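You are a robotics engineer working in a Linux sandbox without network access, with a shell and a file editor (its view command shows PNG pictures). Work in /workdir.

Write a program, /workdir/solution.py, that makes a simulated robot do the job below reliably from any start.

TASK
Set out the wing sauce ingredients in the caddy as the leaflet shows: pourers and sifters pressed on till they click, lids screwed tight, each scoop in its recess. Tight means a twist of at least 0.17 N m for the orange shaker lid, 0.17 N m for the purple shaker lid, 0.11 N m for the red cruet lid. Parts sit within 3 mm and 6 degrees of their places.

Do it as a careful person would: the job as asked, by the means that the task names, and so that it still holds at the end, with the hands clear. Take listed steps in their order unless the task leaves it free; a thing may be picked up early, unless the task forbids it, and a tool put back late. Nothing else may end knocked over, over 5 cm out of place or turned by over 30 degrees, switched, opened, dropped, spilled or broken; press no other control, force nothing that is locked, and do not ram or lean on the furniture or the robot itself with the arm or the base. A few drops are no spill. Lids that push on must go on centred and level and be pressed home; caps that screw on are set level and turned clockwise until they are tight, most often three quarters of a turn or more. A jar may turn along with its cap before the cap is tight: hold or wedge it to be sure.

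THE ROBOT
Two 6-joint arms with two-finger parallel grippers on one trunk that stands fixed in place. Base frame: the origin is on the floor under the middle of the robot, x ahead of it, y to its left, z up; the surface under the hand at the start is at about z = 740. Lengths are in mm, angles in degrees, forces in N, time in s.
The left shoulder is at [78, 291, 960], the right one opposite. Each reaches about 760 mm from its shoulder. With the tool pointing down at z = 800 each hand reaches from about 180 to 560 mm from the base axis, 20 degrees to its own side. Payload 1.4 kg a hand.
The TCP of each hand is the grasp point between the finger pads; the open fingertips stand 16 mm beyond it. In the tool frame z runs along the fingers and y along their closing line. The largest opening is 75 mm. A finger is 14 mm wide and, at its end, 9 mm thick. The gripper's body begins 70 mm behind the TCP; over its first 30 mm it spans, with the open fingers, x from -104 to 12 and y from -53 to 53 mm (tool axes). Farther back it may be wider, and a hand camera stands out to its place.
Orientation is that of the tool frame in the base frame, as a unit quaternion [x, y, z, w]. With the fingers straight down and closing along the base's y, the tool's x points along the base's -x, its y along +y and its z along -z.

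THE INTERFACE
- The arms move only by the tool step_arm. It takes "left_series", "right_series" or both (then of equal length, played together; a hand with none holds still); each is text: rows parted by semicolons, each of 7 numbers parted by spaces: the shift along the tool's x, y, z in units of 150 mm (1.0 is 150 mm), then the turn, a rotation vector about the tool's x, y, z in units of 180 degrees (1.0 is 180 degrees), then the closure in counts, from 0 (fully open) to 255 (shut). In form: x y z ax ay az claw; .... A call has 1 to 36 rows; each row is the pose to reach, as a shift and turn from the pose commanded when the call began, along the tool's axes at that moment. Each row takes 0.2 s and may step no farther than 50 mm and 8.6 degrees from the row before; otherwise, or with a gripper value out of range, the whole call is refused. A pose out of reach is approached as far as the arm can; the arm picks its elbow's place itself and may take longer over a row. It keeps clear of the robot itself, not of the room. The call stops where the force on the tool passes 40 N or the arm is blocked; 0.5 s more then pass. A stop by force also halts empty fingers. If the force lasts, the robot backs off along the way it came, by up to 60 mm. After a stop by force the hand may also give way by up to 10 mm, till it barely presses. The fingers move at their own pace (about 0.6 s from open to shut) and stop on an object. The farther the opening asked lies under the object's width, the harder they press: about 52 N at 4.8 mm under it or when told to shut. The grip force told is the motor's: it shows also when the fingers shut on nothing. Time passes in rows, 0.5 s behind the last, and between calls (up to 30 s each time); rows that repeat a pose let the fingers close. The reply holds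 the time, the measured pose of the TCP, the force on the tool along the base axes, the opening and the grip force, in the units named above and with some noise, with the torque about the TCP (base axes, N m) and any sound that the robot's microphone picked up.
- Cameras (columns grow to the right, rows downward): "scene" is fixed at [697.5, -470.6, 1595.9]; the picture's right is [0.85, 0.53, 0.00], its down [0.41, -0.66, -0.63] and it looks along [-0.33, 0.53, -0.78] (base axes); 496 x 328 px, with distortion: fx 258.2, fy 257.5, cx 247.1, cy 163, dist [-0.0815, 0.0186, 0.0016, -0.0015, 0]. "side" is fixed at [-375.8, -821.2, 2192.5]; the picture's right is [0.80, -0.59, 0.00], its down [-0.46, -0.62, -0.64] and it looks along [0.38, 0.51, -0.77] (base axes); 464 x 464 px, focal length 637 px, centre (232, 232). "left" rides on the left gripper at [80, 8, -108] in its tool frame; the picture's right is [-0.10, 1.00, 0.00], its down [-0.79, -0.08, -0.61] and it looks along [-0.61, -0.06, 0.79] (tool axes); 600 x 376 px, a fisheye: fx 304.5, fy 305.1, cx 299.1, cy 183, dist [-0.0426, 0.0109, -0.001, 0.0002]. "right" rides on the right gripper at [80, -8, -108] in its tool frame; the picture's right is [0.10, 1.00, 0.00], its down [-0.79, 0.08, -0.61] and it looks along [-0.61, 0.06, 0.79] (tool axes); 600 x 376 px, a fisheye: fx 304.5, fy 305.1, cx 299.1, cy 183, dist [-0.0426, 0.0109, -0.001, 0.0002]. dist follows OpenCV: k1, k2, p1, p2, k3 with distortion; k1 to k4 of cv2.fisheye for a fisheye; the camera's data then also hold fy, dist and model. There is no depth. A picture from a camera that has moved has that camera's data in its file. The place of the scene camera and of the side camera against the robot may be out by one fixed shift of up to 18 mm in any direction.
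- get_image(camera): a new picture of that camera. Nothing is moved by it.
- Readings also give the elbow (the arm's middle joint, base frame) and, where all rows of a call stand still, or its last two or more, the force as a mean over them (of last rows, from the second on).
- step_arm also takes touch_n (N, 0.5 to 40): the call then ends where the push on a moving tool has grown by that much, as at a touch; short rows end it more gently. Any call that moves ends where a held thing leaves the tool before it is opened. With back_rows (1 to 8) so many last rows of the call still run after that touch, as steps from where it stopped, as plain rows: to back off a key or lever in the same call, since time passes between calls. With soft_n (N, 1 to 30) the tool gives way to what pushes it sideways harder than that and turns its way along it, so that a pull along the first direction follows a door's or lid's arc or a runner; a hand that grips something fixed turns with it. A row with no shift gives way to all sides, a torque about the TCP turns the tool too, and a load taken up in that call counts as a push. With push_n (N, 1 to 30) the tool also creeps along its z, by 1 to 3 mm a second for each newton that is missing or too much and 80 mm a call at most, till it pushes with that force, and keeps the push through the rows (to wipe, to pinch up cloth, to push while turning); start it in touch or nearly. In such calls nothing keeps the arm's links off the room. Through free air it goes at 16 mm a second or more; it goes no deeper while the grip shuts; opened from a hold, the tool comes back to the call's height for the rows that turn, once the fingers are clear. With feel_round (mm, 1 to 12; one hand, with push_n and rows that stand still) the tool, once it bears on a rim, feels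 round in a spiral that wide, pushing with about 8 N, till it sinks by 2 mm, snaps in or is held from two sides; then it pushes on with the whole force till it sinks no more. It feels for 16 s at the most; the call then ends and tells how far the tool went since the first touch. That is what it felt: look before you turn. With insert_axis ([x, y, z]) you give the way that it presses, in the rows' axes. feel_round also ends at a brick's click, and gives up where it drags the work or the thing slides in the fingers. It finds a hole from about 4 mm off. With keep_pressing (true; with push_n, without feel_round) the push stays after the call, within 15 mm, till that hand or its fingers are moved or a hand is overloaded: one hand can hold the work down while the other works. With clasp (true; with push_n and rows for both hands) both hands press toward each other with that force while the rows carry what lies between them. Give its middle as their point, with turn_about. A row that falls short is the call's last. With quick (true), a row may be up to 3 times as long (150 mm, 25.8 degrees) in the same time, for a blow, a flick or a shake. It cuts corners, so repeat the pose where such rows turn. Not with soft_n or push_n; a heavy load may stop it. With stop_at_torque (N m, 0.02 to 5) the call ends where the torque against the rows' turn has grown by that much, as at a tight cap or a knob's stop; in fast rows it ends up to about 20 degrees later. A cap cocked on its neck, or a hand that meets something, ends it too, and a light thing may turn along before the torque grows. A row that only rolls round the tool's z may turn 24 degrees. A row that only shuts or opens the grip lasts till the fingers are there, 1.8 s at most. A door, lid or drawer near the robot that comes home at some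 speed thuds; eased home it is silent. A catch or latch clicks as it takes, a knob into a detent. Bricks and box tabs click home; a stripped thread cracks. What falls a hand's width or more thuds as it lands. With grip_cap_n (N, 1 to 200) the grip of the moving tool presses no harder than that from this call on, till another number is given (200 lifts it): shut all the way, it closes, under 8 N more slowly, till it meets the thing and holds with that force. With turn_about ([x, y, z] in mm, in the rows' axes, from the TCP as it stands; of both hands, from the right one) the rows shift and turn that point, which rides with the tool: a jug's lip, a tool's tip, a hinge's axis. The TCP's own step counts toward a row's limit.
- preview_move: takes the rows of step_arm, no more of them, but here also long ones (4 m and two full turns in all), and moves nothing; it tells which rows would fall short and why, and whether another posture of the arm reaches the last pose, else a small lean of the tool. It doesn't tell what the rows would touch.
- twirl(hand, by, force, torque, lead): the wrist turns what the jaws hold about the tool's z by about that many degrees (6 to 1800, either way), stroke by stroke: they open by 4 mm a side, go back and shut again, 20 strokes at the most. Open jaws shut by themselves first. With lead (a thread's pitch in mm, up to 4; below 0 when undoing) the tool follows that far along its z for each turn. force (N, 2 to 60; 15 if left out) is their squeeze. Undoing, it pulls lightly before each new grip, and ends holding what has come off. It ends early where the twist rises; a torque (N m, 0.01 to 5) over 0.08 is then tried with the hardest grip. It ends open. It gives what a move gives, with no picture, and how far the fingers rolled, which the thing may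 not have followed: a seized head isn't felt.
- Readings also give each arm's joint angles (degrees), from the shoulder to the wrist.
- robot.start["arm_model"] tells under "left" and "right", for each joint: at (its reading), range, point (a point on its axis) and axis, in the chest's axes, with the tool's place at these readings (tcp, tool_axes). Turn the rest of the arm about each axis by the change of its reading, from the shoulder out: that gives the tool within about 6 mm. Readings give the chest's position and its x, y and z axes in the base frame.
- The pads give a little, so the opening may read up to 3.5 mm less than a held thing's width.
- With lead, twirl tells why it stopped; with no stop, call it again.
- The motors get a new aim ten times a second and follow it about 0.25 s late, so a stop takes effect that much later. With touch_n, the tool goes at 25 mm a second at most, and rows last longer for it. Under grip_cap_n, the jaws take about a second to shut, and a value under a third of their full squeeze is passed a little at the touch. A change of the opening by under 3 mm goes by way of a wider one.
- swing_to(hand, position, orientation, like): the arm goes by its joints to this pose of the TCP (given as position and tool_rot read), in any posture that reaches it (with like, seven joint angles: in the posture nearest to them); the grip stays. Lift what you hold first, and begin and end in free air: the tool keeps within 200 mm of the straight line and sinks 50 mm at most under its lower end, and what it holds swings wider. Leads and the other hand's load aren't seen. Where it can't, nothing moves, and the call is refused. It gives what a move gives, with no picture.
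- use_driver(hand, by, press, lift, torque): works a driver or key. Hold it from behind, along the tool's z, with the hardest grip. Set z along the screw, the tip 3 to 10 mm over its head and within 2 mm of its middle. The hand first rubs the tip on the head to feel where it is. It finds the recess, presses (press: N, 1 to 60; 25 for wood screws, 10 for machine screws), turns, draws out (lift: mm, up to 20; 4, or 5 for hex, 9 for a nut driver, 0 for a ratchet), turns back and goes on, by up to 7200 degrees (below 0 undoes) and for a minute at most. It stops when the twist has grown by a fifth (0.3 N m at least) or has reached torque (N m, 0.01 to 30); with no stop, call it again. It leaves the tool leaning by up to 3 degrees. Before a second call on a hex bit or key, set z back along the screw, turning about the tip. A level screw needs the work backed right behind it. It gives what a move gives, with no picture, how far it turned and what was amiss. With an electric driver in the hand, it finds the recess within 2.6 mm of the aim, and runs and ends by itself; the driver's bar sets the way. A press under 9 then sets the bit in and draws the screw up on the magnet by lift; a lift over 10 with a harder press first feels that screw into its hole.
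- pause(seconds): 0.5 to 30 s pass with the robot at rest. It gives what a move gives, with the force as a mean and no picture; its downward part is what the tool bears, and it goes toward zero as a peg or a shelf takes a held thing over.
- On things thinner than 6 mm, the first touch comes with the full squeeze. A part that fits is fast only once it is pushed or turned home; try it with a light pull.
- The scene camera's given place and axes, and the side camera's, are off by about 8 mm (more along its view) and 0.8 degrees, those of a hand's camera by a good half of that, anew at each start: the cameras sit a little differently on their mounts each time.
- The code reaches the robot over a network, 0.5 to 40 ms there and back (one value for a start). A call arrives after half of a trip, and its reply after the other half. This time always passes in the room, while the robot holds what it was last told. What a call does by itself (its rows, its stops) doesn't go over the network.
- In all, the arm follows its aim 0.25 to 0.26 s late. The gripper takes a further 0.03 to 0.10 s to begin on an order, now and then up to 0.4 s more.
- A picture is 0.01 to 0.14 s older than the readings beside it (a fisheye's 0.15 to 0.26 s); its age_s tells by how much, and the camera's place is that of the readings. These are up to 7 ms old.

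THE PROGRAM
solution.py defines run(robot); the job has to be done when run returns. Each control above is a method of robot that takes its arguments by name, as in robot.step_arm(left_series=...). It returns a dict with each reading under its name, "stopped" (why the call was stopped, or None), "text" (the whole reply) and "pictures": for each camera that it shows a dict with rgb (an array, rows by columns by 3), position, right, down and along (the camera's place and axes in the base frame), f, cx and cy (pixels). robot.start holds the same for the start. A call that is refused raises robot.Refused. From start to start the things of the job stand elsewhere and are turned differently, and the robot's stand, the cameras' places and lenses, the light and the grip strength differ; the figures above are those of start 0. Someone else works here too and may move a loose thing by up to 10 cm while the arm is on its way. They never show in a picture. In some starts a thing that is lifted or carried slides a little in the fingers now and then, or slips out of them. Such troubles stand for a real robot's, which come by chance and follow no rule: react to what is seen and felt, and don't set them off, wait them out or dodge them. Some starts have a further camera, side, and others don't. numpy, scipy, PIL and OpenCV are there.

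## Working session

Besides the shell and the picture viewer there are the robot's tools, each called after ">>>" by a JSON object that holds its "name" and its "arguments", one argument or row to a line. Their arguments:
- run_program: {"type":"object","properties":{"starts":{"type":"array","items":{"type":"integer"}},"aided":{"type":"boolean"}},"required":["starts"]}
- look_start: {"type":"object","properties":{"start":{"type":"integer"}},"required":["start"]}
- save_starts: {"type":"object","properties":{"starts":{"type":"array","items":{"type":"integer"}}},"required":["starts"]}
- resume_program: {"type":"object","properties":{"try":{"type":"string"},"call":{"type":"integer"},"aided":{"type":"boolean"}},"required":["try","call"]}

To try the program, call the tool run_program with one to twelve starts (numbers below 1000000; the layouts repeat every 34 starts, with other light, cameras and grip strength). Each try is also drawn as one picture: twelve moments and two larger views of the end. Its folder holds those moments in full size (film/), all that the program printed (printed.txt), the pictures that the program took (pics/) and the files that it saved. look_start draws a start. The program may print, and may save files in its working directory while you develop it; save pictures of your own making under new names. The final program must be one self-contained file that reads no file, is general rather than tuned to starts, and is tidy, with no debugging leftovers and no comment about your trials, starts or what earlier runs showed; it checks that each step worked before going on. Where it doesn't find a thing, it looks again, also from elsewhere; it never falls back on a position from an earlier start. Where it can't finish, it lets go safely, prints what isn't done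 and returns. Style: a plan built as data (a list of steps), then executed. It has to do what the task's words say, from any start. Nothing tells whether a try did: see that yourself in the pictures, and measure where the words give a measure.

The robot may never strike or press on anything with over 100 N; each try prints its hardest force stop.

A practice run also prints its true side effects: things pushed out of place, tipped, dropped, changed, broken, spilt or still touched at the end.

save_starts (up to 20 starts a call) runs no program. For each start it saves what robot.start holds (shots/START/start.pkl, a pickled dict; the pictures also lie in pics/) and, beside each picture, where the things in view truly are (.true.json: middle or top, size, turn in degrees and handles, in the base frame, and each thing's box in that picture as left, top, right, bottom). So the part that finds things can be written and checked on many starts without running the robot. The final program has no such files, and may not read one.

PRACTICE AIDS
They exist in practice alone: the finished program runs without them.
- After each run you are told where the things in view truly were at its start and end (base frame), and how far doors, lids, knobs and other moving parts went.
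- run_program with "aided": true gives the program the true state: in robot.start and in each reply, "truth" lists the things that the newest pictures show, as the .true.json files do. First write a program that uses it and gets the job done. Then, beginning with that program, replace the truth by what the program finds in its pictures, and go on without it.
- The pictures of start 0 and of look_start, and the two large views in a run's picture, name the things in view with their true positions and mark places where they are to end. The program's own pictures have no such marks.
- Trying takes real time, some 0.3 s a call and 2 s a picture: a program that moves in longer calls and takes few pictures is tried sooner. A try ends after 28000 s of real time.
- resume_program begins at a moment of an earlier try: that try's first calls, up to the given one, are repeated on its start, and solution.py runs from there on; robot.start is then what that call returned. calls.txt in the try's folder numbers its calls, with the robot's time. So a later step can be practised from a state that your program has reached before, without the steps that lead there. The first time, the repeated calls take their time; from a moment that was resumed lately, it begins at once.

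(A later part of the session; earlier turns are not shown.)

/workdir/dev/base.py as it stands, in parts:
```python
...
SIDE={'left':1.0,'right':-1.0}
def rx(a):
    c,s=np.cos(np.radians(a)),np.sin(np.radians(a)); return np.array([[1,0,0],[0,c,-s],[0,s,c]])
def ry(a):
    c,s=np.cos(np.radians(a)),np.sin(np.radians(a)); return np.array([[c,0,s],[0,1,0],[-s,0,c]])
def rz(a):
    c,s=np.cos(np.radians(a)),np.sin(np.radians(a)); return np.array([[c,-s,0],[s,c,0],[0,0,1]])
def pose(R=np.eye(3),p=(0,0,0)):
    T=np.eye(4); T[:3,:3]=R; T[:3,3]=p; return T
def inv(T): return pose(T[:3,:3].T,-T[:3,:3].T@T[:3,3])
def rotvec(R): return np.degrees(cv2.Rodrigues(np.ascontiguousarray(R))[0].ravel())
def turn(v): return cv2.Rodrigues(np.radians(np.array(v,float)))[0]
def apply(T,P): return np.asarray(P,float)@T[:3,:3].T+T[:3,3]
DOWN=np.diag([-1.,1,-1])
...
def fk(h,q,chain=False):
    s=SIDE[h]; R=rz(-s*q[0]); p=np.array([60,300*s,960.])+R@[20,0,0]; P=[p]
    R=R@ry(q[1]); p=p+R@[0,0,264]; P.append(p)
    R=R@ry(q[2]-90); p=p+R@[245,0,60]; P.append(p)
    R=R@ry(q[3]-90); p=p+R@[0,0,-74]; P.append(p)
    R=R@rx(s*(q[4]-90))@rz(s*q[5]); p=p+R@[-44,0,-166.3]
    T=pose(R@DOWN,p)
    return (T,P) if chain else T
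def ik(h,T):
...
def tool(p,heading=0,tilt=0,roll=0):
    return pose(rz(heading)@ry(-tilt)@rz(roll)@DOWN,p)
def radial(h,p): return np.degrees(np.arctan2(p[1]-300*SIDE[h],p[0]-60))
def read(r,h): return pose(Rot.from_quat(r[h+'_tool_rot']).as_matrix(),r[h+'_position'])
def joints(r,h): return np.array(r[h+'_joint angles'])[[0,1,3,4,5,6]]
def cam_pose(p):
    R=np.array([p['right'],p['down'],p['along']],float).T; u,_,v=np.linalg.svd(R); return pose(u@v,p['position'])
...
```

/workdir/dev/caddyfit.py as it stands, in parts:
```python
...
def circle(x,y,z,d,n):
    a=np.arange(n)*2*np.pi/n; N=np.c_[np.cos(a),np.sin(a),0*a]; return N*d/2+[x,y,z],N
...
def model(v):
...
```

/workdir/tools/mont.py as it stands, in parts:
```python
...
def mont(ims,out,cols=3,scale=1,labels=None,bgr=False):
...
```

View /workdir/view/a.png

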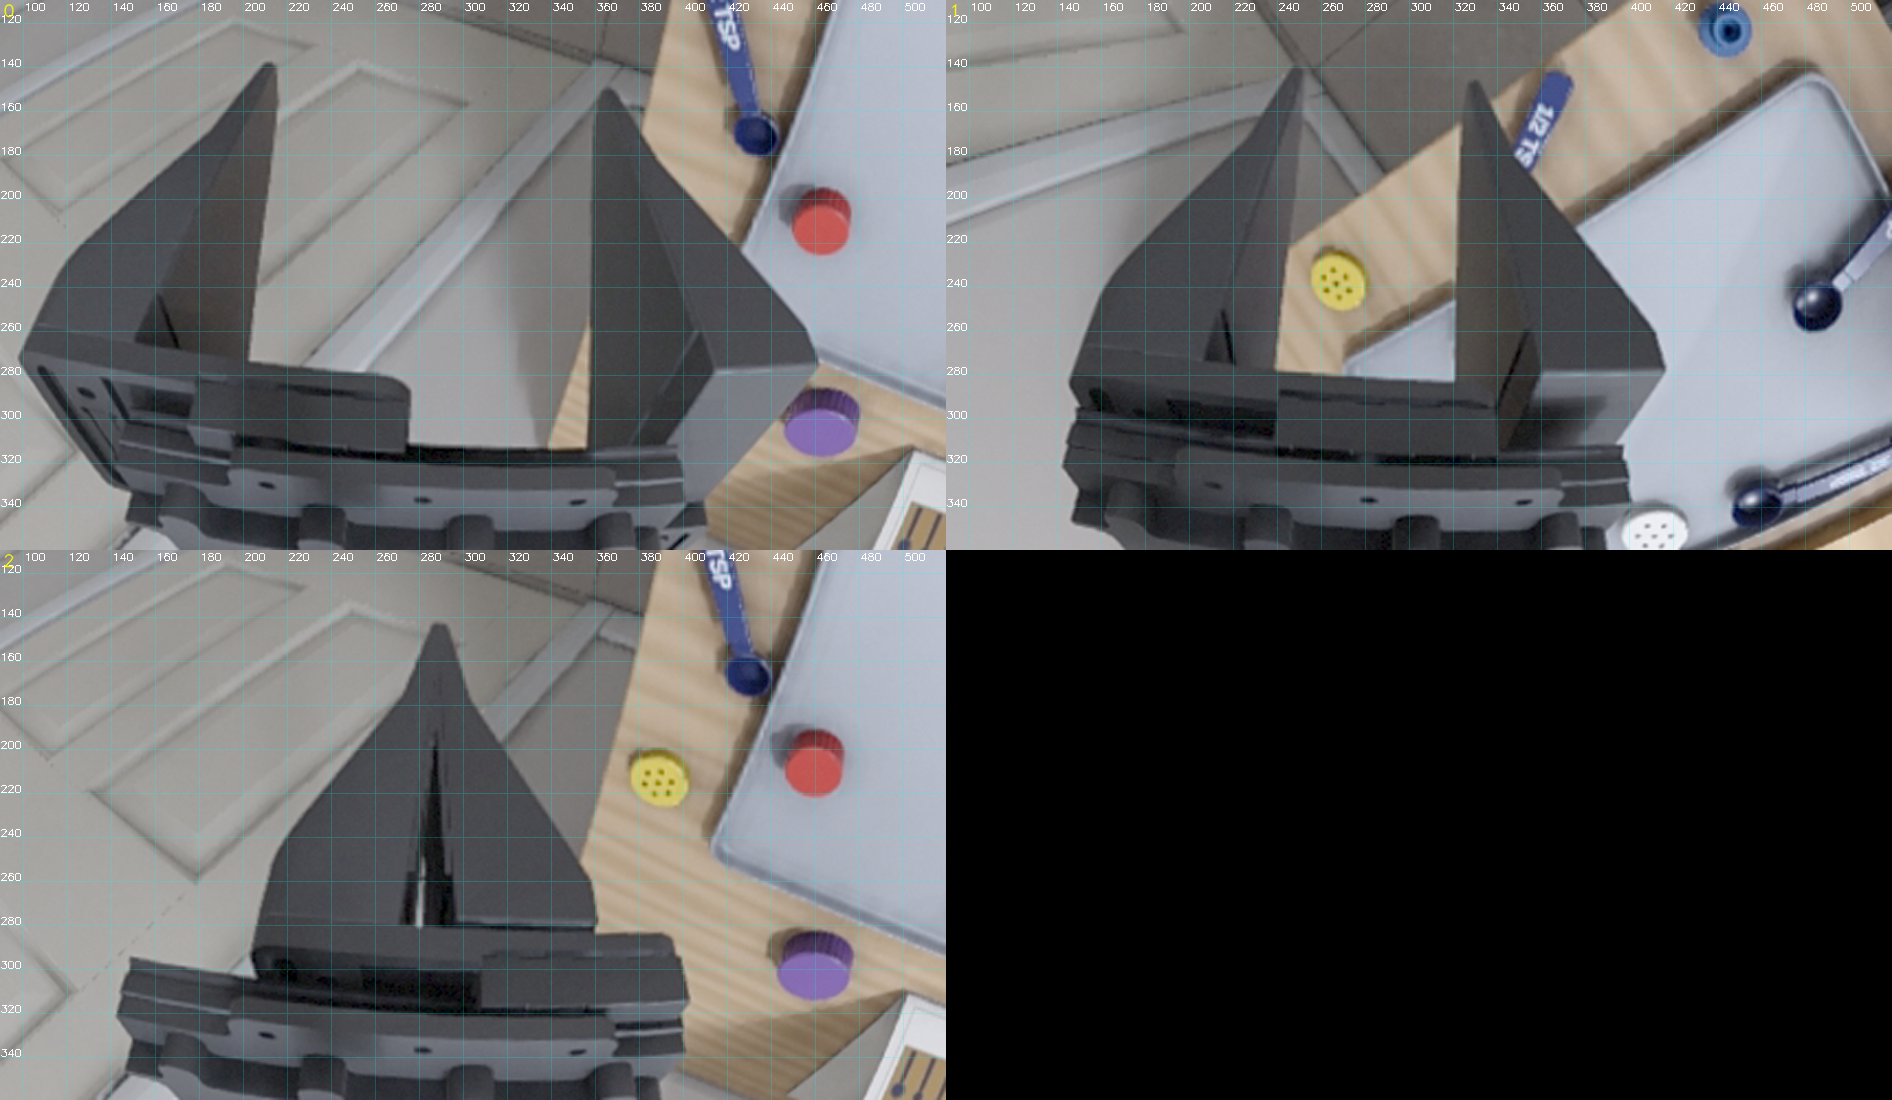

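```bash
cd /workdir; cat > dev/errfit2.py <<'E'
import sys; sys.path[:0]=['/workdir/dev','/workdir/tools']
from base import *
from scipy.optimize import least_squares
def mount(h):
    s=SIDE[h]; R=np.array([[-0.0977*s,-0.7870,-0.6092],[0.9952,-0.0773*s,-0.0598*s],[0,-0.6121,0.7908]]); u,_,v=np.linalg.svd(R); return pose(u@v,[79.7,7.8*s,-108.3])
L=pickle.load(open('runs/005_start14/log.pkl','rb')); P=L['pics']; C=pickle.load(open('dev/C14.pkl','rb')); F=pose(rz(-90),[400,60,740-0.25])
G=dict(off=(6,2),mount_t=(3,4),mount_r=(3,.5),flex=(3,1),lash=(6,.3),link=(3,2),base_t=(3,2),base_r=(2,.3),gain=(6,.5),tilt=(6,.3),sin=(12,.3),side=(3,1),wflex=(2,.5))
def fk2(h,q,x,sg):
    s=SIDE[h]; T0,ch=fk(h,q,True); a=rz(-s*q[0])[:,0]; g=apply(T0,[-44,0,-110]); 
    t4=(g-ch[2])@a; t3=1.0*(g-ch[1])@a+0.9*(ch[2]-ch[1])@a; t2=(g-ch[0])@a+0.9*(ch[2]-ch[0])@a+1.2*(ch[1]-ch[0])@a
    q=q+x['off']+x['lash']*sg+x['gain']*(q-[30,30,90,50,90,0])/57+x['sin'][:6]*np.sin(np.radians(2*q))+x['sin'][6:]*np.cos(np.radians(2*q)); q[1:4]+=x['flex']*[t2/1000,t3/500,t4/100]
    q[4]+=x['wflex'][0]*np.sin(np.radians(q[4]-90)); q[5]+=x['wflex'][1]*T0[2,1]
    R=turn([*x['base_r'],0])@rz(-s*q[0]); p=np.array([60,300*s,960.])+x['base_t']+R@[20,x['side'][0],0]; t=x['tilt']
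    R=R@rx(t[0])@ry(q[1]); p=p+R@[0,0,264+x['link'][0]]
    R=R@turn([t[1],0,t[2]])@ry(q[2]-90); p=p+R@[245+x['link'][1],x['side'][1],60]
    R=R@turn([t[3],0,t[4]])@ry(q[3]-90); p=p+R@[0,x['side'][2],-74-x['link'][2]]
    R=R@rx(s*(q[4]-90))@ry(t[5])@rz(s*q[5]); p=p+R@[-44,0,-166.3]
    return pose(R@DOWN,p)@mount(h)@pose(turn(x['mount_r']),x['mount_t'])
for use in(['off','mount_t','mount_r'],['+','lash'],['+','lash','flex'],['+','lash','flex','link'],['+','lash','flex','gain'],['+','lash','flex','base_t','base_r'],['+','lash','flex','tilt','side'],['+','lash','flex','sin'],['+','lash','flex','wflex']):
  if use[0]=='+': use=['off','mount_t','mount_r']+use[1:]
  print(use[3:])
  for h in SIDE:
    I=[i for i,p in enumerate(P) if p['cam']==h]; Q=np.array([ik(h,cam_pose(P[i])@inv(mount(h))) for i in I]); S=np.sign(np.diff(Q,axis=0,prepend=Q[:1]))
    sig=np.concatenate([[G[k][1]]*G[k][0] for k in use])
    def un(v):
        x={k:np.zeros(G[k][0]) for k in G}; i=0
        for k in use: x[k]=v[i:i+G[k][0]]; i+=G[k][0]
        return x
    def res(v):
        x=un(v); out=[]
        for i,q,sg in zip(I,Q,S):
            A=fk2(h,q,x,sg); B=F@C[i]; pt=inv(B)[:3,:3]@([400,60,760]-B[:3,3]); pt=pt/np.linalg.norm(pt)*140
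            out.append(np.r_[(apply(A,pt)-apply(B,pt))/0.6,rotvec(A[:3,:3]@B[:3,:3].T)/0.15])
        return np.r_[np.ravel(out),v/sig]
    r=least_squares(res,np.zeros(len(sig))); e=r.fun[:-len(sig)].reshape(-1,6)*[.6,.6,.6,.15,.15,.15]; x=un(r.x)
    print('  ',h,round(r.cost),e.std(0),{k:x[k] for k in (use[-2:] if len(use)>3 else use)})
E
time python3 dev/errfit2.py | sed 's/array//g'
```

```text
[]
   left 429 [1.42 1.54 1.59 0.26 0.2  0.19] {'off': ([-0.08,  0.92, -0.68,  1.41,  1.04, -1.47]), 'mount_t': ([2.43, 6.12, 4.48]), 'mount_r': ([0.07, 0.43, 0.35])}
   right 451 [1.09 1.43 2.03 0.25 0.2  0.21] {'off': ([ 1.32, -0.47,  1.65, -2.78,  1.77, -1.72]), 'mount_t': ([-0.99, -2.68, -2.93]), 'mount_r': ([-0.44, -0.17, -0.22])}
['lash']
   left 342 [1.14 1.18 1.61 0.25 0.2  0.15] {'mount_r': ([0.05, 0.44, 0.34]), 'lash': ([-0.2 , -0.05, -0.  ,  0.04,  0.03,  0.04])}
   right 385 [0.82 1.28 1.91 0.29 0.18 0.14] {'mount_r': ([-0.5 , -0.21, -0.24]), 'lash': ([-0.14,  0.01, -0.03,  0.02, -0.14, -0.04])}
['lash', 'flex']
   left 256 [0.95 1.13 1.07 0.24 0.23 0.16] {'lash': ([-0.2 ,  0.02, -0.02,  0.1 ,  0.04,  0.06]), 'flex': ([-0.49,  3.18, -0.08])}
   right 162 [0.69 1.09 0.65 0.23 0.13 0.15] {'lash': ([-0.11, -0.09, -0.08, -0.01, -0.14, -0.03]), 'flex': ([ 1.89, -0.06,  0.71])}
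['lash', 'flex', 'link']
   left 203 [0.68 1.15 1.18 0.19 0.13 0.15] {'flex': ([0.33, 2.77, 0.34]), 'link': ([ 0.61,  4.21, -0.77])}
   right 134 [0.84 0.86 0.61 0.19 0.11 0.15] {'flex': ([ 1.28, -0.15,  0.58]), 'link': ([-1.21, -2.58, -0.09])}
['lash', 'flex', 'gain']
   left 237 [0.92 0.92 1.07 0.22 0.23 0.2 ] {'flex': ([ 0.68,  3.05, -0.07]), 'gain': ([-0.44, -0.83,  0.09,  0.21,  0.65, -0.01])}
   right 154 [0.79 0.97 0.66 0.22 0.13 0.14] {'flex': ([ 1.28, -0.26,  0.64]), 'gain': ([ 0.11,  0.05, -0.35, -0.25,  0.1 ,  0.11])}
['lash', 'flex', 'base_t', 'base_r']
   left 43 [0.37 0.31 0.4  0.08 0.07 0.07] {'base_t': ([ 6.1 , -3.04, -2.52]), 'base_r': ([ 0.37, -1.  ])}
   right 30 [0.25 0.29 0.21 0.07 0.05 0.05] {'base_t': ([-7.71,  0.81, -1.03]), 'base_r': ([-0.31, -0.89])}
['lash', 'flex', 'tilt', 'side']
   left 204 [0.66 0.95 1.07 0.22 0.22 0.14] {'tilt': ([ 0.35, -0.  ,  0.24,  0.08, -0.03,  0.34]), 'side': ([-1.26, -1.27, -1.25])}
   right 99 [0.44 0.8  0.69 0.16 0.11 0.08] {'tilt': ([-0.89,  0.14,  0.04,  0.1 , -0.16, -0.42]), 'side': ([0.77, 0.8 , 0.75])}
['lash', 'flex', 'sin']
   left 228 [0.83 0.87 1.08 0.22 0.23 0.2 ] {'flex': ([-0.16,  3.35, -0.11]), 'sin': ([-0.47, -0.09, -0.02,  0.19, -0.36,  0.06,  0.08,  0.14, -0.03, -0.15,  0.07,  0.1 ])}
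   right 153 [0.75 1.01 0.62 0.22 0.14 0.14] {'flex': ([1.13, 0.13, 0.64]), 'sin': ([-0.18,  0.29,  0.15, -0.08, -0.07,  0.04, -0.07, -0.01,  0.08,  0.13,  0.24,  0.04])}
['lash', 'flex', 'wflex']
   left 248 [0.96 1.09 1.04 0.22 0.23 0.16] {'flex': ([-0.54,  3.34, -0.14]), 'wflex': ([ 0.82, -0.32])}
   right 162 [0.69 1.09 0.65 0.22 0.13 0.14] {'flex': ([ 1.89, -0.06,  0.7 ]), 'wflex': ([-0.01,  0.16])}
real	1m11.109s
user	1m11.099s
sys	0m0.184s
```

```bash
cd /workdir
mkdir -p src; cat > src/00_geometry.py <<'E'
"""Sets out the wing sauce caddy as its leaflet shows.

Both arms are first calibrated against the caddy with their hand cameras. Every thing is then
found in the pictures by fitting a model of its edges, and the steps of PLAN are carried out,
each one checked and tried again where it did not work. Lengths are in mm, angles in degrees.
"""
from dataclasses import dataclass, field, replace

import cv2
import numpy as np
from scipy.spatial.transform import Rotation

# ---------------------------------------------------------------------------- geometry

TABLE_Z = 740.0
UP = np.array([0.0, 0.0, 1.0])


def axis_turn(axis, angle):
    """Rotation about x (0), y (1) or z (2); takes arrays of angles too."""
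    a = np.radians(angle)
    i, j = (axis + 1) % 3, (axis + 2) % 3
    rot = np.zeros(np.shape(a) + (3, 3))
    rot[..., axis, axis] = 1
    rot[..., i, i] = rot[..., j, j] = np.cos(a)
    rot[..., j, i] = np.sin(a)
    rot[..., i, j] = -np.sin(a)
    return rot


def rx(angle):
    return axis_turn(0, angle)


def ry(angle):
    return axis_turn(1, angle)


def rz(angle):
    return axis_turn(2, angle)


def turn(vector):
    vector = np.asarray(vector, float)
    flat = Rotation.from_rotvec(np.radians(vector.reshape(-1, 3))).as_matrix()
    return flat.reshape(vector.shape[:-1] + (3, 3))


def turn_vector(rot):
    flat = Rotation.from_matrix(rot.reshape(-1, 3, 3)).as_rotvec(degrees=True)
    return flat.reshape(rot.shape[:-2] + (3,))


def pose(rot=np.eye(3), place=(0.0, 0.0, 0.0)):
    place = np.asarray(place, float)
    out = np.zeros(np.broadcast_shapes(rot.shape[:-2], place.shape[:-1]) + (4, 4))
    out[..., :3, :3], out[..., :3, 3], out[..., 3, 3] = rot, place, 1
    return out


def shift(x, y, z):
    return pose(place=(x, y, z))


def rotate(rot, vector):
    return (rot @ np.asarray(vector, float)[..., None])[..., 0]


def inverse(frame):
    back = np.swapaxes(frame[..., :3, :3], -1, -2)
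    return pose(back, -rotate(back, frame[..., :3, 3]))


def apply(frame, points):
    """Points (n x 3, or one) seen through a frame, or through each of many frames."""
    points = np.asarray(points, float)
    if points.ndim == 1:
        return frame[..., :3, :3] @ points + frame[..., :3, 3]
    return points @ np.swapaxes(frame[..., :3, :3], -1, -2) + frame[..., None, :3, 3]


def twist(frame):
    return np.concatenate([frame[..., :3, 3], turn_vector(frame[..., :3, :3])], -1)


def from_twist(six):
    six = np.asarray(six, float)
    return pose(turn(six[..., 3:]), six[..., :3])


def norm(vector):
    return np.linalg.norm(vector, axis=-1)


def unit(vector):
    return vector / (norm(vector)[..., None] + 1e-12)


def wrap(angle, period=360.0):
    return (angle + period / 2) % period - period / 2


def yaw_of(frame):
    return np.degrees(np.arctan2(frame[..., 1, 0] - frame[..., 0, 1], frame[..., 0, 0] + frame[..., 1, 1]))


def lean_of(frame):
    return np.degrees(np.arccos(np.clip(frame[..., 2, 2], -1, 1)))


def upright(frame):
    return pose(rz(yaw_of(frame)), frame[..., :3, 3])


def between(start, end, count):
    """Poses on the straight way from start (left out) to end."""
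    part = np.arange(1, count + 1)[:, None] / count
    swing = turn_vector(start[:3, :3].T @ end[:3, :3])
    return pose(start[:3, :3] @ turn(part * swing), start[:3, 3] + part * (end[:3, 3] - start[:3, 3]))


# ---------------------------------------------------------------------------- kinematics

SIDE = {"left": 1.0, "right": -1.0}
DOWN = np.diag([-1.0, 1.0, -1.0])
JOINT_LOW = np.array([-148.0, -88.0, 2.0, -88.0, 2.0, -118.0])
JOINT_HIGH = np.array([173.0, 118.0, 175.0, 88.0, 178.0, 118.0])
UPPER_ARM, FOREARM, WRIST, HAND = (0, 0, 264.0), (245.0, 0, 60.0), (0, 0, -74.0), (-44.0, 0, -166.3)


def shoulder(hand):
    return np.array([60.0, 300.0 * SIDE[hand], 960.0])


def forward(hand, q):
    """Tool pose at these joint angles, and the places of shoulder, elbow and both wrist joints."""
    q, side = np.asarray(q, float), SIDE[hand]
    rot = rz(-side * q[..., 0])
    chain = [shoulder(hand) + rot @ [20.0, 0, 0]]
    for angle, link in ((q[..., 1], UPPER_ARM), (q[..., 2] - 90, FOREARM), (q[..., 3] - 90, WRIST)):
        rot = rot @ ry(angle)
        chain.append(chain[-1] + rot @ link)
    rot = rot @ rx(side * (q[..., 4] - 90)) @ rz(side * q[..., 5])
    return pose(rot @ DOWN, chain[-1] + rot @ HAND), np.stack(chain, -2)


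def joints_for(hand, tool):
    """Joint angles of a tool pose with the elbow up; NaN where it is too far."""
    side = SIDE[hand]
    wrist = apply(tool, HAND) - shoulder(hand)
    pan = np.degrees(np.arctan2(wrist[..., 1], wrist[..., 0]))
    rot = rz(-pan) @ tool[..., :3, :3] @ DOWN
    pitch = np.arctan2(rot[..., 0, 2], rot[..., 2, 2])
    out = np.hypot(wrist[..., 0], wrist[..., 1]) - 20 - WRIST[2] * np.sin(pitch)
    up = wrist[..., 2] - WRIST[2] * np.cos(pitch)
    upper, fore = UPPER_ARM[2], np.hypot(FOREARM[0], FOREARM[2])
    cosine = (out ** 2 + up ** 2 - upper ** 2 - fore ** 2) / (2 * upper * fore)
    bend = np.arccos(np.where(np.abs(cosine) <= 1, cosine, np.nan))
    lift = np.degrees(np.arctan2(out, up) - np.arctan2(fore * np.sin(bend), upper + fore * np.cos(bend)))
    elbow = np.degrees(bend + np.arctan2(FOREARM[2], FOREARM[0]))
    sideways = -np.degrees(np.arcsin(np.clip(rot[..., 1, 2], -1, 1)))
    roll = np.degrees(np.arctan2(rot[..., 1, 0], rot[..., 1, 1]))
    return np.stack([-side * pan, lift, elbow, np.degrees(pitch) + 180 - lift - elbow,
                     90 + side * sideways, side * roll], -1)


def tool_pose(place, heading, tilt):
    """The tool with a level closing line, its fingers leaning by tilt toward the heading."""
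    return pose(rz(heading) @ ry(-np.asarray(tilt, float)) @ DOWN, place)


def bearing(hand, place):
    away = np.asarray(place)[..., :2] - shoulder(hand)[:2]
    return np.degrees(np.arctan2(away[..., 1], away[..., 0]))


def nominal_mount(hand):
    """Where a hand's camera is said to be, in the tool's frame."""
    side = SIDE[hand]
    return pose(rz(5.61 * side) @ ry(-37.74) @ rz(90), (79.7, 7.8 * side, -108.3))

E
cat > src/02_vision.py <<'E'
# ---------------------------------------------------------------------------- pictures


def sample(image, uv, mode=cv2.INTER_LINEAR):
    """Image values at the pixel places uv (... x 2); zero outside."""
    flat = np.asarray(uv, np.float32).reshape(-1, 2)
    count = len(flat)
    flat = np.concatenate([flat, np.zeros((-count % 1024 or 1024 * (count == 0), 2), np.float32)])
    values = cv2.remap(image, flat.reshape(-1, 1024, 2), None, mode)
    return values.reshape((-1,) + image.shape[2:])[:count].reshape(np.shape(uv)[:-1] + image.shape[2:])


class Shot:
    """One picture of a hand's fisheye camera."""

    def __init__(self, picture, hand, opening=75.0):
        self.hand, self.opening = hand, opening
        self.rgb = picture["rgb"].astype(np.float32)
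        self.focal = np.array([picture["f"], picture["fy"]])
        self.centre = np.array([picture["cx"], picture["cy"]])
        self.dist = np.array(picture["dist"], float)
        axes = Rotation.from_matrix(np.array([picture[k] for k in ("right", "down", "along")], float).T)
        self.camera = pose(axes.as_matrix(), picture["position"])
        self.joints = joints_for(hand, self.camera @ inverse(nominal_mount(hand)))
        rows, columns = np.indices(self.rgb.shape[:2])
        self.lit = np.hypot(columns - self.centre[0], rows - self.centre[1]) < 1.02 * self.focal[0]
        self.lit[:2] = self.lit[-2:] = self.lit[:, :2] = self.lit[:, -2:] = False
        self.clear = self.lit.astype(np.uint8)
        self._slopes = {}

    def project(self, points):
        """Pixels of points given in the camera's frame."""
        radius = np.hypot(points[..., 0], points[..., 1]) + 1e-9
        angle = np.arctan2(radius, points[..., 2])
        bent = angle * (1 + np.polyval(np.r_[self.dist[::-1], 0], np.minimum(angle, 1.6) ** 2))
        return points[..., :2] * (bent / radius)[..., None] * self.focal + self.centre

    def rays(self, uv):
        flat = (np.asarray(uv, float) - self.centre) / self.focal
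        angle = bent = norm(flat) + 1e-9
        for _ in range(6):
            angle = bent / (1 + np.polyval(np.r_[self.dist[::-1], 0], angle ** 2))
        return np.concatenate([flat * (np.sin(angle) / bent)[..., None], np.cos(angle)[..., None]], -1)

    def pixels(self, points):
        """Pixels of points given in the base frame."""
        return self.project((points - self.camera[:3, 3]) @ self.camera[:3, :3])

    def on_plane(self, uv, height):
        """Where the rays of these pixels meet a level plane."""
        rays = self.rays(uv) @ self.camera[:3, :3].T
        return self.camera[:3, 3] + rays * ((height - self.camera[2, 3]) / np.minimum(rays[..., 2], -1e-3))[..., None]

    def slopes(self, blur):
        """Colour gradients along columns and rows, as parts of the local brightness."""
        if blur not in self._slopes:
            soft = cv2.GaussianBlur(self.rgb, (0, 0), blur)
            level = cv2.GaussianBlur(self.rgb.mean(2), (0, 0), blur + 1)[..., None] + 25
            self._slopes[blur] = [cv2.Sobel(soft, cv2.CV_32F, dx, 1 - dx, scale=(blur + 0.6) / 8) / level
                                  for dx in (1, 0)]
        return self._slopes[blur]

    def forget(self):
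        self._slopes = {}


@dataclass
class Edges:
    """Sample points on a model's edges: place, direction, the way inward, colour step and weight."""
    places: np.ndarray
    along: np.ndarray
    inward: np.ndarray
    step: np.ndarray
    weight: np.ndarray

    def __getitem__(self, chosen):
        return Edges(*(column[chosen] for column in vars(self).values()))

    def __len__(self):
        return len(self.places)

    @staticmethod
    def of(places, along, inward, step=(0, 0, 0), weight=1.0):
        """A step of zero stands for any change of colour."""
        full = [np.broadcast_to(np.asarray(v, float), places.shape) for v in (along, inward, step)]
        return Edges(places, *full[:2], unit(full[2]), np.broadcast_to(weight, len(places)))

    @staticmethod
    def join(parts):
        return Edges(*(np.concatenate(columns) for columns in zip(*(vars(p).values() for p in parts))))


@dataclass
class Fit:
    """A model's pose in the camera's frame and how well the picture bears it out."""
    frame: np.ndarray
    information: np.ndarray
    support: float
    seen: float
    surprise: float


def edge_pixels(shot, edges, frame):
    """Pixels of the edge points, their inward normals and how they move with the model's twist."""
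    uv = shot.project(apply(frame, edges.places))
    tangent = shot.project(apply(frame, edges.places + 0.01 * edges.along)) - uv
    inward = shot.project(apply(frame, edges.places + 0.01 * edges.inward)) - uv
    normal = unit(tangent[:, ::-1] * [1, -1])
    normal *= np.where((normal * inward).sum(1) < 0, -1, 1)[:, None]
    moved = shot.project(apply(frame @ from_twist(0.01 * np.eye(6)), edges.places))
    return uv, normal, (moved - uv).transpose(1, 2, 0) / 0.01


def edge_strength(shot, blur, uv, normal, step):
    """How strongly the picture shows each edge (last but one axis of uv) at these pixels."""
    by_column, by_row = (sample(slope, uv) for slope in shot.slopes(blur))
    nx, ny = normal[:, :1].astype(np.float32), normal[:, 1:].astype(np.float32)
    across, along = by_column * nx + by_row * ny, by_row * nx - by_column * ny
    size = np.sqrt(np.einsum("...k,...k->...", across, across))
    strength = np.where(step.any(1), np.einsum("...nk,nk->...n", across, step.astype(np.float32)), size)
    return np.maximum(strength - 0.5 * np.sqrt(np.einsum("...k,...k->...", along, along)), 0)


def nearest_edges(shot, uv, normal, step, reach):
    """Offsets along the normals to the best edge within reach, and the strengths there."""
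    offsets = np.arange(-reach - 0.5, reach + 0.51, 0.5)
    strength = edge_strength(shot, 0.7, uv + offsets[:, None, None] * normal, normal, step)
    before, here, after = strength[:-2], strength[1:-1], strength[2:]
    peak = (here >= before) & (here > after)
    merit = peak * here / (here + EDGE_STRENGTH) * np.exp(-0.7 * (offsets[1:-1, None] / reach) ** 2)
    best, index = merit.argmax(0), np.arange(len(uv))
    found = merit[best, index] > 0
    offsets = offsets[1:-1][best]
    low, middle, high = edge_strength(shot, 0.7, uv + (offsets + [[-1], [0], [1]])[..., None] * normal, normal, step)
    fine = np.clip(0.5 * (low - high) / np.minimum(low - 2 * middle + high, -1e-6), -0.5, 0.5)
    return offsets + fine, here[best, index] * found


EDGE_STRENGTH = 0.06


def search(shot, edges, frame, root, rng):
    """The twist, within the spread whose root is given, that lays the edges best on the picture's."""
    edges = edges[::1 + len(edges) // 160]
    uv, normal, motion = edge_pixels(shot, edges, frame)
    motion = (motion @ root).astype(np.float32)
    across = np.einsum("nd,ndk->nk", normal, motion)
    if np.sqrt((across ** 2).sum(1).mean()) < 0.7:
        return np.zeros(6)
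    mean, spread, best = np.zeros(6), 1.2 * np.eye(6), np.zeros(6)
    for count in (1500, 700, 500, 400, 300):
        pixels = np.sqrt(((across @ spread) ** 2).sum(1).mean())
        blur = 0.7 if pixels < 3 else 1.5 if pixels < 9 else 2.5
        tries = np.vstack([best, mean + rng.standard_normal((count, 6)) @ spread.T]).astype(np.float32)
        at = (tries @ motion.reshape(-1, 6).T).reshape(len(tries), -1, 2) + uv.astype(np.float32)
        strength = edge_strength(shot, blur, at, normal, edges.step)
        shown = np.where(sample(shot.clear, at, cv2.INTER_NEAREST), strength / (strength + EDGE_STRENGTH), 0.25)
        merit = shown @ edges.weight / edges.weight.sum() - 0.004 * (tries ** 2).sum(1)
        order = np.argsort(-merit)[:count // 25]
        best, mean = tries[order[0]], tries[order[:6]].mean(0)
        spread = np.linalg.cholesky(np.cov(tries[order].T) + 0.1 * spread @ spread.T)
        if pixels < 0.8:
            break
    return root @ best


def locate(shot, model, frame, sigma, hidden=None):
    """Fits a model, expected at frame (camera's frame) within sigma, to the edges in a picture.

    sigma holds six deviations (shift and turn in the model's axes) or their covariance. model
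    gives its edges as seen from an eye; hidden tells which points (camera's frame) are covered.
    """
    covariance = np.diag(np.square(sigma)) if np.ndim(sigma) == 1 else sigma
    prior, root, expected = np.linalg.inv(covariance), np.linalg.cholesky(covariance), frame

    def in_view(at):
        edges = model(inverse(at)[:3, 3])
        points = apply(at, edges.places)
        clear = sample(shot.clear, shot.project(points), cv2.INTER_NEAREST) > 0
        if hidden is not None:
            clear &= ~hidden(points)
        return edges[clear], edges.weight[clear].sum() / max(edges.weight.sum(), 1e-9)

    for stage, reach in enumerate((None, 2.5, 2.0, 1.5, 1.5)):
        edges, seen = in_view(frame)
        if len(edges) < 10:
            return Fit(expected, np.zeros((6, 6)), 0.0, 0.0, 0.0)
        if reach is None:
            frame = frame @ from_twist(search(shot, edges, frame, root, np.random.default_rng(stage)))
            continue
        uv, normal, motion = edge_pixels(shot, edges, frame)
        slope = np.einsum("nd,ndk->nk", normal, motion)
        offset, strength = nearest_edges(shot, uv, normal, edges.step, reach)
        trust = strength / (strength + EDGE_STRENGTH)
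        away, change = twist(inverse(expected) @ frame), np.zeros(6)
        for scale in (reach / 2, 0.7, 0.5, 0.5):
            weight = 2.0 * edges.weight * trust ** 2 / (1 + ((offset - slope @ change) / scale) ** 2)
            information = slope.T @ (slope * weight[:, None])
            change = np.linalg.solve(information + prior, slope.T @ (weight * offset) - prior @ away)
        frame = frame @ from_twist(change)
    agrees = np.minimum(2 * trust, 1) * np.exp(-0.5 * ((offset - slope @ change) / 0.8) ** 2)
    away = twist(inverse(expected) @ frame)
    return Fit(frame, information, float(agrees @ edges.weight / edges.weight.sum()), float(seen),
               float(np.sqrt(away @ prior @ away)))

E
cat > build.py <<'E'
import glob,sys
def build(extra=None,out='solution.py'):
    s=''.join(open(f).read().rstrip('\n')+'\n\n\n' for f in sorted(glob.glob('/workdir/src/*.py'))).rstrip('\n')+'\n'
    open('/workdir/lib.py','w').write(s)
    if extra: s+='\n\n'+open(extra).read()
    if out: open('/workdir/'+out,'w').write(s)
if __name__=='__main__':
    if len(sys.argv)>1 and sys.argv[1]=='lib': build(out=None)
    else: build(sys.argv[1] if len(sys.argv)>1 else None)
E
python3 build.py lib
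cat > dev/fingers.py <<'E'
import sys,pickle; sys.path[:0]=['/workdir','/workdir/tools']
from lib import *; from mont import mont
from scipy.optimize import least_squares
np.set_printoptions(precision=2,suppress=True,linewidth=170)
print(nominal_mount('left')[:3]*1000)
L=pickle.load(open('runs/007_start0/log.pkl','rb')); P=L['pics']
S=[Shot(P[i],'right',P[i]['r']['right_width']) for i in(71,77,75)]
obs={-1:[[(212,138),(248,140.5),(286,143)],[(186,169),(226,172),(271,176)],[(120,229),(163,240),(214,251)],[(98,273),(144,284),(204,291)]],
      1:[[(366,150),(328,146),(290,143)],[(387,183),(347,181),(303,179)],[(455,258),(409,260),(357,259)],[(461,275),(414,277),(360,279)]]}
M=nominal_mount('right')
for s in obs:
    for o in obs[s]:
        r=least_squares(lambda X:np.ravel([sh.project(apply(inverse(M),X+[0,s*sh.opening/2,0]))-u for sh,u in zip(S,o)]),[0,0,0.]); print(s,r.x,abs(r.fun).max())
E
python3 dev/fingers.py
```

```text
[[    -97.76    -787.01    -609.15   79700.  ]
 [    995.21     -77.31     -59.83    7800.  ]
 [      0.      -612.08     790.8  -108300.  ]]
-1 [ 3.7  -6.93 21.6 ] 0.6164039099983256
-1 [  3.59 -12.34  -5.96] 1.2356636830865284
-1 [  1.3  -28.51 -44.71] 4.344009613088986
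-1 [  3.49 -28.08 -64.33] 2.0934245977946375
1 [ 6.43 -5.05 17.5 ] 0.19134782860456312
1 [ 3.37  1.52 -5.27] 1.416137490329163
1 [  6.04  17.78 -49.57] 0.5713041569172219
1 [  5.63  17.94 -56.81] 0.7691636976442169
```

```bash
cd /workdir; cat >> dev/fingers.py <<'E'
M2=shift(0,6,-2)@M
for uv in[(215,150),(202,273),(361,160),(356,313)]:
    d=M2[:3,:3]@S[0].rays(np.array(uv)); y=37.5*np.sign(uv[0]-290); print(M2[:3,3]+d*(y-M2[1,3])/d[1])
for s in range(34):
    st=pickle.load(open(f'shots/{s}/start.pkl','rb'))
    for h in SIDE: S.append(Shot(st['pictures'][h],h,st[h+'_width']))
v0=np.array([5,1.5,16, 4,7,-8, 4,23,-50, 4,23,-60, -3,0,15, -60,0,-40.])
def model(v,w):
    V=v.reshape(-1,3); parts=[]
    for s in(-1,1):
        W=(V+[0,w/2,0])*[1,s,1]
        for a,b,n,inw,t0,t1 in((0,1,12,-s,.03,.92),(1,2,14,-s,.08,.92),(2,3,3,-s,.25,.6),(4,5,22,s,.03,.8)):
            t=np.linspace(t0,t1,n)[:,None]; parts.append(Edges.of(W[a]+t*(W[b]-W[a]),unit(W[b]-W[a]),[0,inw,0],[-1,-1,-1]))
        parts.append(Edges.of(np.array([[V[0,0]+.5,s*(w/2+.7),V[0,2]+.3]]),[0,1,0],[0,0,-1],[-1,-1,-1],4))
    return Edges.join(parts)
v=v0.copy(); Fs=[inverse(nominal_mount(s.hand)) for s in S]; n=len(S); m=len(v)
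for it in range(5):
    fits=[locate(s,lambda e:model(v,s.opening),f,[4,4,4,.5,.5,.5]) for s,f in zip(S,Fs)] if it<3 else None
    if fits: Fs=[f.frame for f in fits]
    O=[]
    for s,f in zip(S,Fs):
        e=model(v,s.opening); uv,nn,_=edge_pixels(s,e,f); off,st=nearest_edges(s,uv,nn,e.step,3 if it<2 else 1.5); O.append((uv+off[:,None]*nn,nn,(st>0.05)*(3 if s.opening<70 or s is S[0] else 1)))
    def res(x):
        out=[];pr=[]
        for i,s in enumerate(S):
            k=max(i-2,0); D=from_twist(x[m+6*k:m+6*k+6]); f=inverse(nominal_mount(s.hand)@D)
            out.append(((s.project(apply(f,model(x[:m],s.opening).places))-O[i][0])*O[i][1]).sum(1)*O[i][2])
        return np.r_[np.concatenate(out),(x[m:].reshape(-1,6)/[3,3,3,.4,.4,.4]).ravel()*.5,(x[:m]-v0)*[.02,.02,3,.02,.02,.02,.02,.02,.02,.02,.02,1,.02,3,1,.02,.02,1]]
    x=np.r_[v,np.ravel([twist(inverse(nominal_mount(s.hand))@inverse(f)) for s,f in zip(S[2:],Fs[2:])])]; N=len(O[0][0])
    for k in range(3):
        f=res(x); J=np.zeros((len(f),len(x)))
        for j in range(m): d=x.copy(); d[j]+=1e-3; J[:,j]=(res(d)-f)/1e-3
        for j in range(6):
            d=x.copy(); d[m+j::6]+=1e-3; g=(res(d)-f)/1e-3; J[np.arange(n*N),m+6*np.maximum(np.arange(n*N)//N-2,0)+j]=g[:n*N]; q=np.arange(n-2)*6+j; J[n*N+q,m+q]=g[n*N+q]
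        w=np.ones(len(f)); w[:n*N]=1/(1+(f[:n*N]/.5)**2); x=x-np.linalg.solve(J.T@(J*w[:,None]),J.T@(w*f))
    v=x[:m]; Fs=[inverse(nominal_mount(s.hand)@from_twist(x[m+6*max(i-2,0):][:6])) for i,s in enumerate(S)]
    print(v,np.median(abs(f[:n*N])))
D=x[m:].reshape(-1,6); print(D.mean(0),D.std(0),D[0],D[1+28],D[2+28]); print(np.median(f[:n*N].reshape(n,N),0)); print(np.sort([f.support for f in fits])[:10])
ims=[]
for i in(0,1,2,10):
    im=cv2.resize(S[i].rgb.astype(np.uint8),None,fx=2,fy=2)
    for u in S[i].project(apply(Fs[i],model(v,S[i].opening).places)): cv2.circle(im,(int(u[0]*2+.5),int(u[1]*2+.5)),1,(255,0,0),-1)
    ims.append(im[220:680,150:1050])
mont(ims,'view/a.png',2)
E
time python3 dev/fingers.py
```

```text
[[    -97.76    -787.01    -609.15   79700.  ]
 [    995.21     -77.31     -59.83    7800.  ]
 [      0.      -612.08     790.8  -108300.  ]]
-1 [ 3.7  -6.93 21.6 ] 0.6164039099983256
-1 [  3.59 -12.34  -5.96] 1.2356636830865284
-1 [  1.3  -28.51 -44.71] 4.344009613088986
-1 [  3.49 -28.08 -64.33] 2.0934245977946375
1 [ 6.43 -5.05 17.5 ] 0.19134782860456312
1 [ 3.37  1.52 -5.27] 1.416137490329163
1 [  6.04  17.78 -49.57] 0.5713041569172219
1 [  5.63  17.94 -56.81] 0.7691636976442169
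[ -4.37 -37.5   21.27]
[-44.06 -37.5  -27.66]
[-0.23 37.5  16.4 ]
[-46.01  37.5  -43.62]
[  7.59   2.39  15.46   8.02   6.64 -10.64   9.04  22.7  -52.36  10.65  21.34 -59.97  -6.68  -0.16  15.89 -49.14   1.28 -40.54] 0.140495343301408
[  7.02   2.73  15.63   8.34   6.43 -11.75   9.12  22.75 -53.23  11.89  20.13 -59.95  -6.11  -0.3   14.86 -50.36   1.43 -40.02] 0.13016244425289117
[  6.85   2.82  15.67   8.41   6.37 -11.98   9.58  22.48 -54.09  10.28  21.75 -59.96  -6.24  -0.24  14.87 -50.41   1.46 -40.03] 0.11374911401963754
[  6.88   2.81  15.65   8.39   6.38 -11.9    9.55  22.53 -54.04   9.38  22.59 -60.    -6.3   -0.22  14.94 -50.32   1.43 -40.01] 0.11273655131672157
[  6.89   2.81  15.65   8.36   6.41 -11.9    9.37  22.68 -53.91   8.54  23.41 -60.    -6.28  -0.23  14.94 -50.19   1.4  -40.01] 0.11150779040037002
[ 1.09 -1.02  1.35  0.05  0.08  0.05] [2.62 2.4  5.28 0.27 0.27 0.27] [ 4.89  0.32 -4.93 -0.19  0.11 -0.01] [ 2.39  3.13  4.34 -0.03  0.5   0.31] [-0.72 -5.19  0.95  0.1  -0.33  0.17]
[ 0.17  0.11  0.09  0.07  0.08  0.06  0.05  0.05  0.03  0.04  0.03  0.02 -0.01  0.01  0.01  0.02  0.01  0.02 -0.01  0.03 -0.    0.01  0.03  0.03 -0.05 -0.08  0.    0.
  0.   -0.58 -0.39 -0.22 -0.04  0.11  0.24  0.36  0.3   0.29  0.26  0.26  0.16  0.15  0.1   0.04  0.01  0.03  0.01 -0.06 -0.11 -0.12 -0.22  0.09 -0.11 -0.09 -0.06 -0.08
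 -0.1  -0.08 -0.08 -0.02 -0.06 -0.03  0.    0.01 -0.02 -0.03 -0.01  0.01  0.   -0.    0.    0.03  0.03  0.02  0.05  0.08 -0.02 -0.17  0.    0.    0.   -0.67 -0.51 -0.34
 -0.15 -0.02  0.12  0.19  0.17  0.16  0.11  0.09  0.06  0.03 -0.02 -0.03 -0.04 -0.05 -0.11 -0.12 -0.13 -0.17 -0.24 -0.2 ]Traceback (most recent call last):
  File "/workdir/dev/fingers.py", line 51, in <module>
    D=x[m:].reshape(-1,6); print(D.mean(0),D.std(0),D[0],D[1+28],D[2+28]); print(np.median(f[:n*N].reshape(n,N),0)); print(np.sort([f.support for f in fits])[:10])
                                                                                                                                                       ^^^^
TypeError: 'NoneType' object is not iterable

real	0m51.722s
user	1m9.781s
sys	0m2.600s
```

```bash
cd /workdir; python3 - <<'E'
s=open('dev/fingers.py').read()
s=s.replace("v0=np.array([5,1.5,16, 4,7,-8, 4,23,-50, 4,23,-60, -3,0,15, -60,0,-40.])","v0=np.array([7,2.8,16, 7,6.4,-11, 7,23,-53, 7,23.5,-60, -7,0,15.5, -50,0,-40., -14,0,3])")
s=s.replace("(4,5,22,s,.03,.8))","(4,6,5,s,.1,.8),(6,5,17,s,.1,.75))")
s=s.replace("[.02,.02,3,.02,.02,.02,.02,.02,.02,.02,.02,1,.02,3,1,.02,.02,1]","[5,.02,3,5,.02,.02,5,.02,.02,5,.02,1,1,30,1,.02,.1,1,.02,30,.3]").replace("; print(np.sort([f.support for f in fits])[:10])","")
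s=s[:s.index("obs={")]+s[s.index("for s in range(34)"):]
open('dev/fingers.py','w').write(s)
E
time python3 dev/fingers.py | tail -8
```

```text
[  6.61   2.22  15.37   7.16   6.32 -10.75   7.35  23.23 -52.16   7.    23.56 -59.98  -7.12  -0.01  15.59 -52.62   1.63 -40.   -18.03  -0.02   3.13] 0.09460907284782007
[  6.54   2.27  15.4    7.12   6.35 -10.81   7.44  23.15 -52.4    7.02  23.5  -60.02  -7.04  -0.01  15.55 -52.65   1.64 -40.   -17.77  -0.01   3.44] 0.09129202987152563
[  6.54   2.32  15.44   7.05   6.44 -10.7    7.5   23.14 -52.44   7.02  23.57 -60.03  -6.96  -0.01  15.47 -52.92   1.73 -40.   -17.73  -0.01   3.32] 0.0912024265926323
[ 1.13 -0.48  3.    0.17  0.06  0.05] [2.62 2.46 5.27 0.27 0.27 0.25] [ 5.06  0.24 -3.05 -0.32  0.03  0.2 ] [2.49 3.81 6.03 0.16 0.49 0.24] [-0.74 -4.79  2.6   0.14 -0.35  0.26]
[ 0.13  0.12  0.08  0.05  0.06  0.05  0.03  0.03  0.03  0.03  0.03  0.03 -0.    0.    0.02  0.03  0.03  0.02 -0.    0.02  0.01  0.02  0.04  0.06 -0.05 -0.09  0.    0.
  0.    0.03  0.01  0.06  0.04  0.09  0.03  0.03  0.06  0.03  0.02  0.03  0.01  0.01 -0.01  0.04  0.01  0.03  0.02  0.    0.02 -0.04 -0.    0.03 -0.11 -0.08 -0.07 -0.07
 -0.09 -0.07 -0.08 -0.02 -0.07 -0.04 -0.01  0.   -0.03 -0.03 -0.01 -0.    0.01  0.01  0.01  0.03  0.04  0.03  0.06  0.1  -0.04 -0.23  0.    0.    0.   -0.04 -0.01 -0.01
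 -0.03 -0.04 -0.02 -0.03 -0.05 -0.07 -0.05 -0.08 -0.06 -0.04 -0.04  0.   -0.01 -0.   -0.01  0.   -0.03 -0.03  0.   -0.22]
real	1m5.189s
user	1m24.432s
sys	0m2.844s
```

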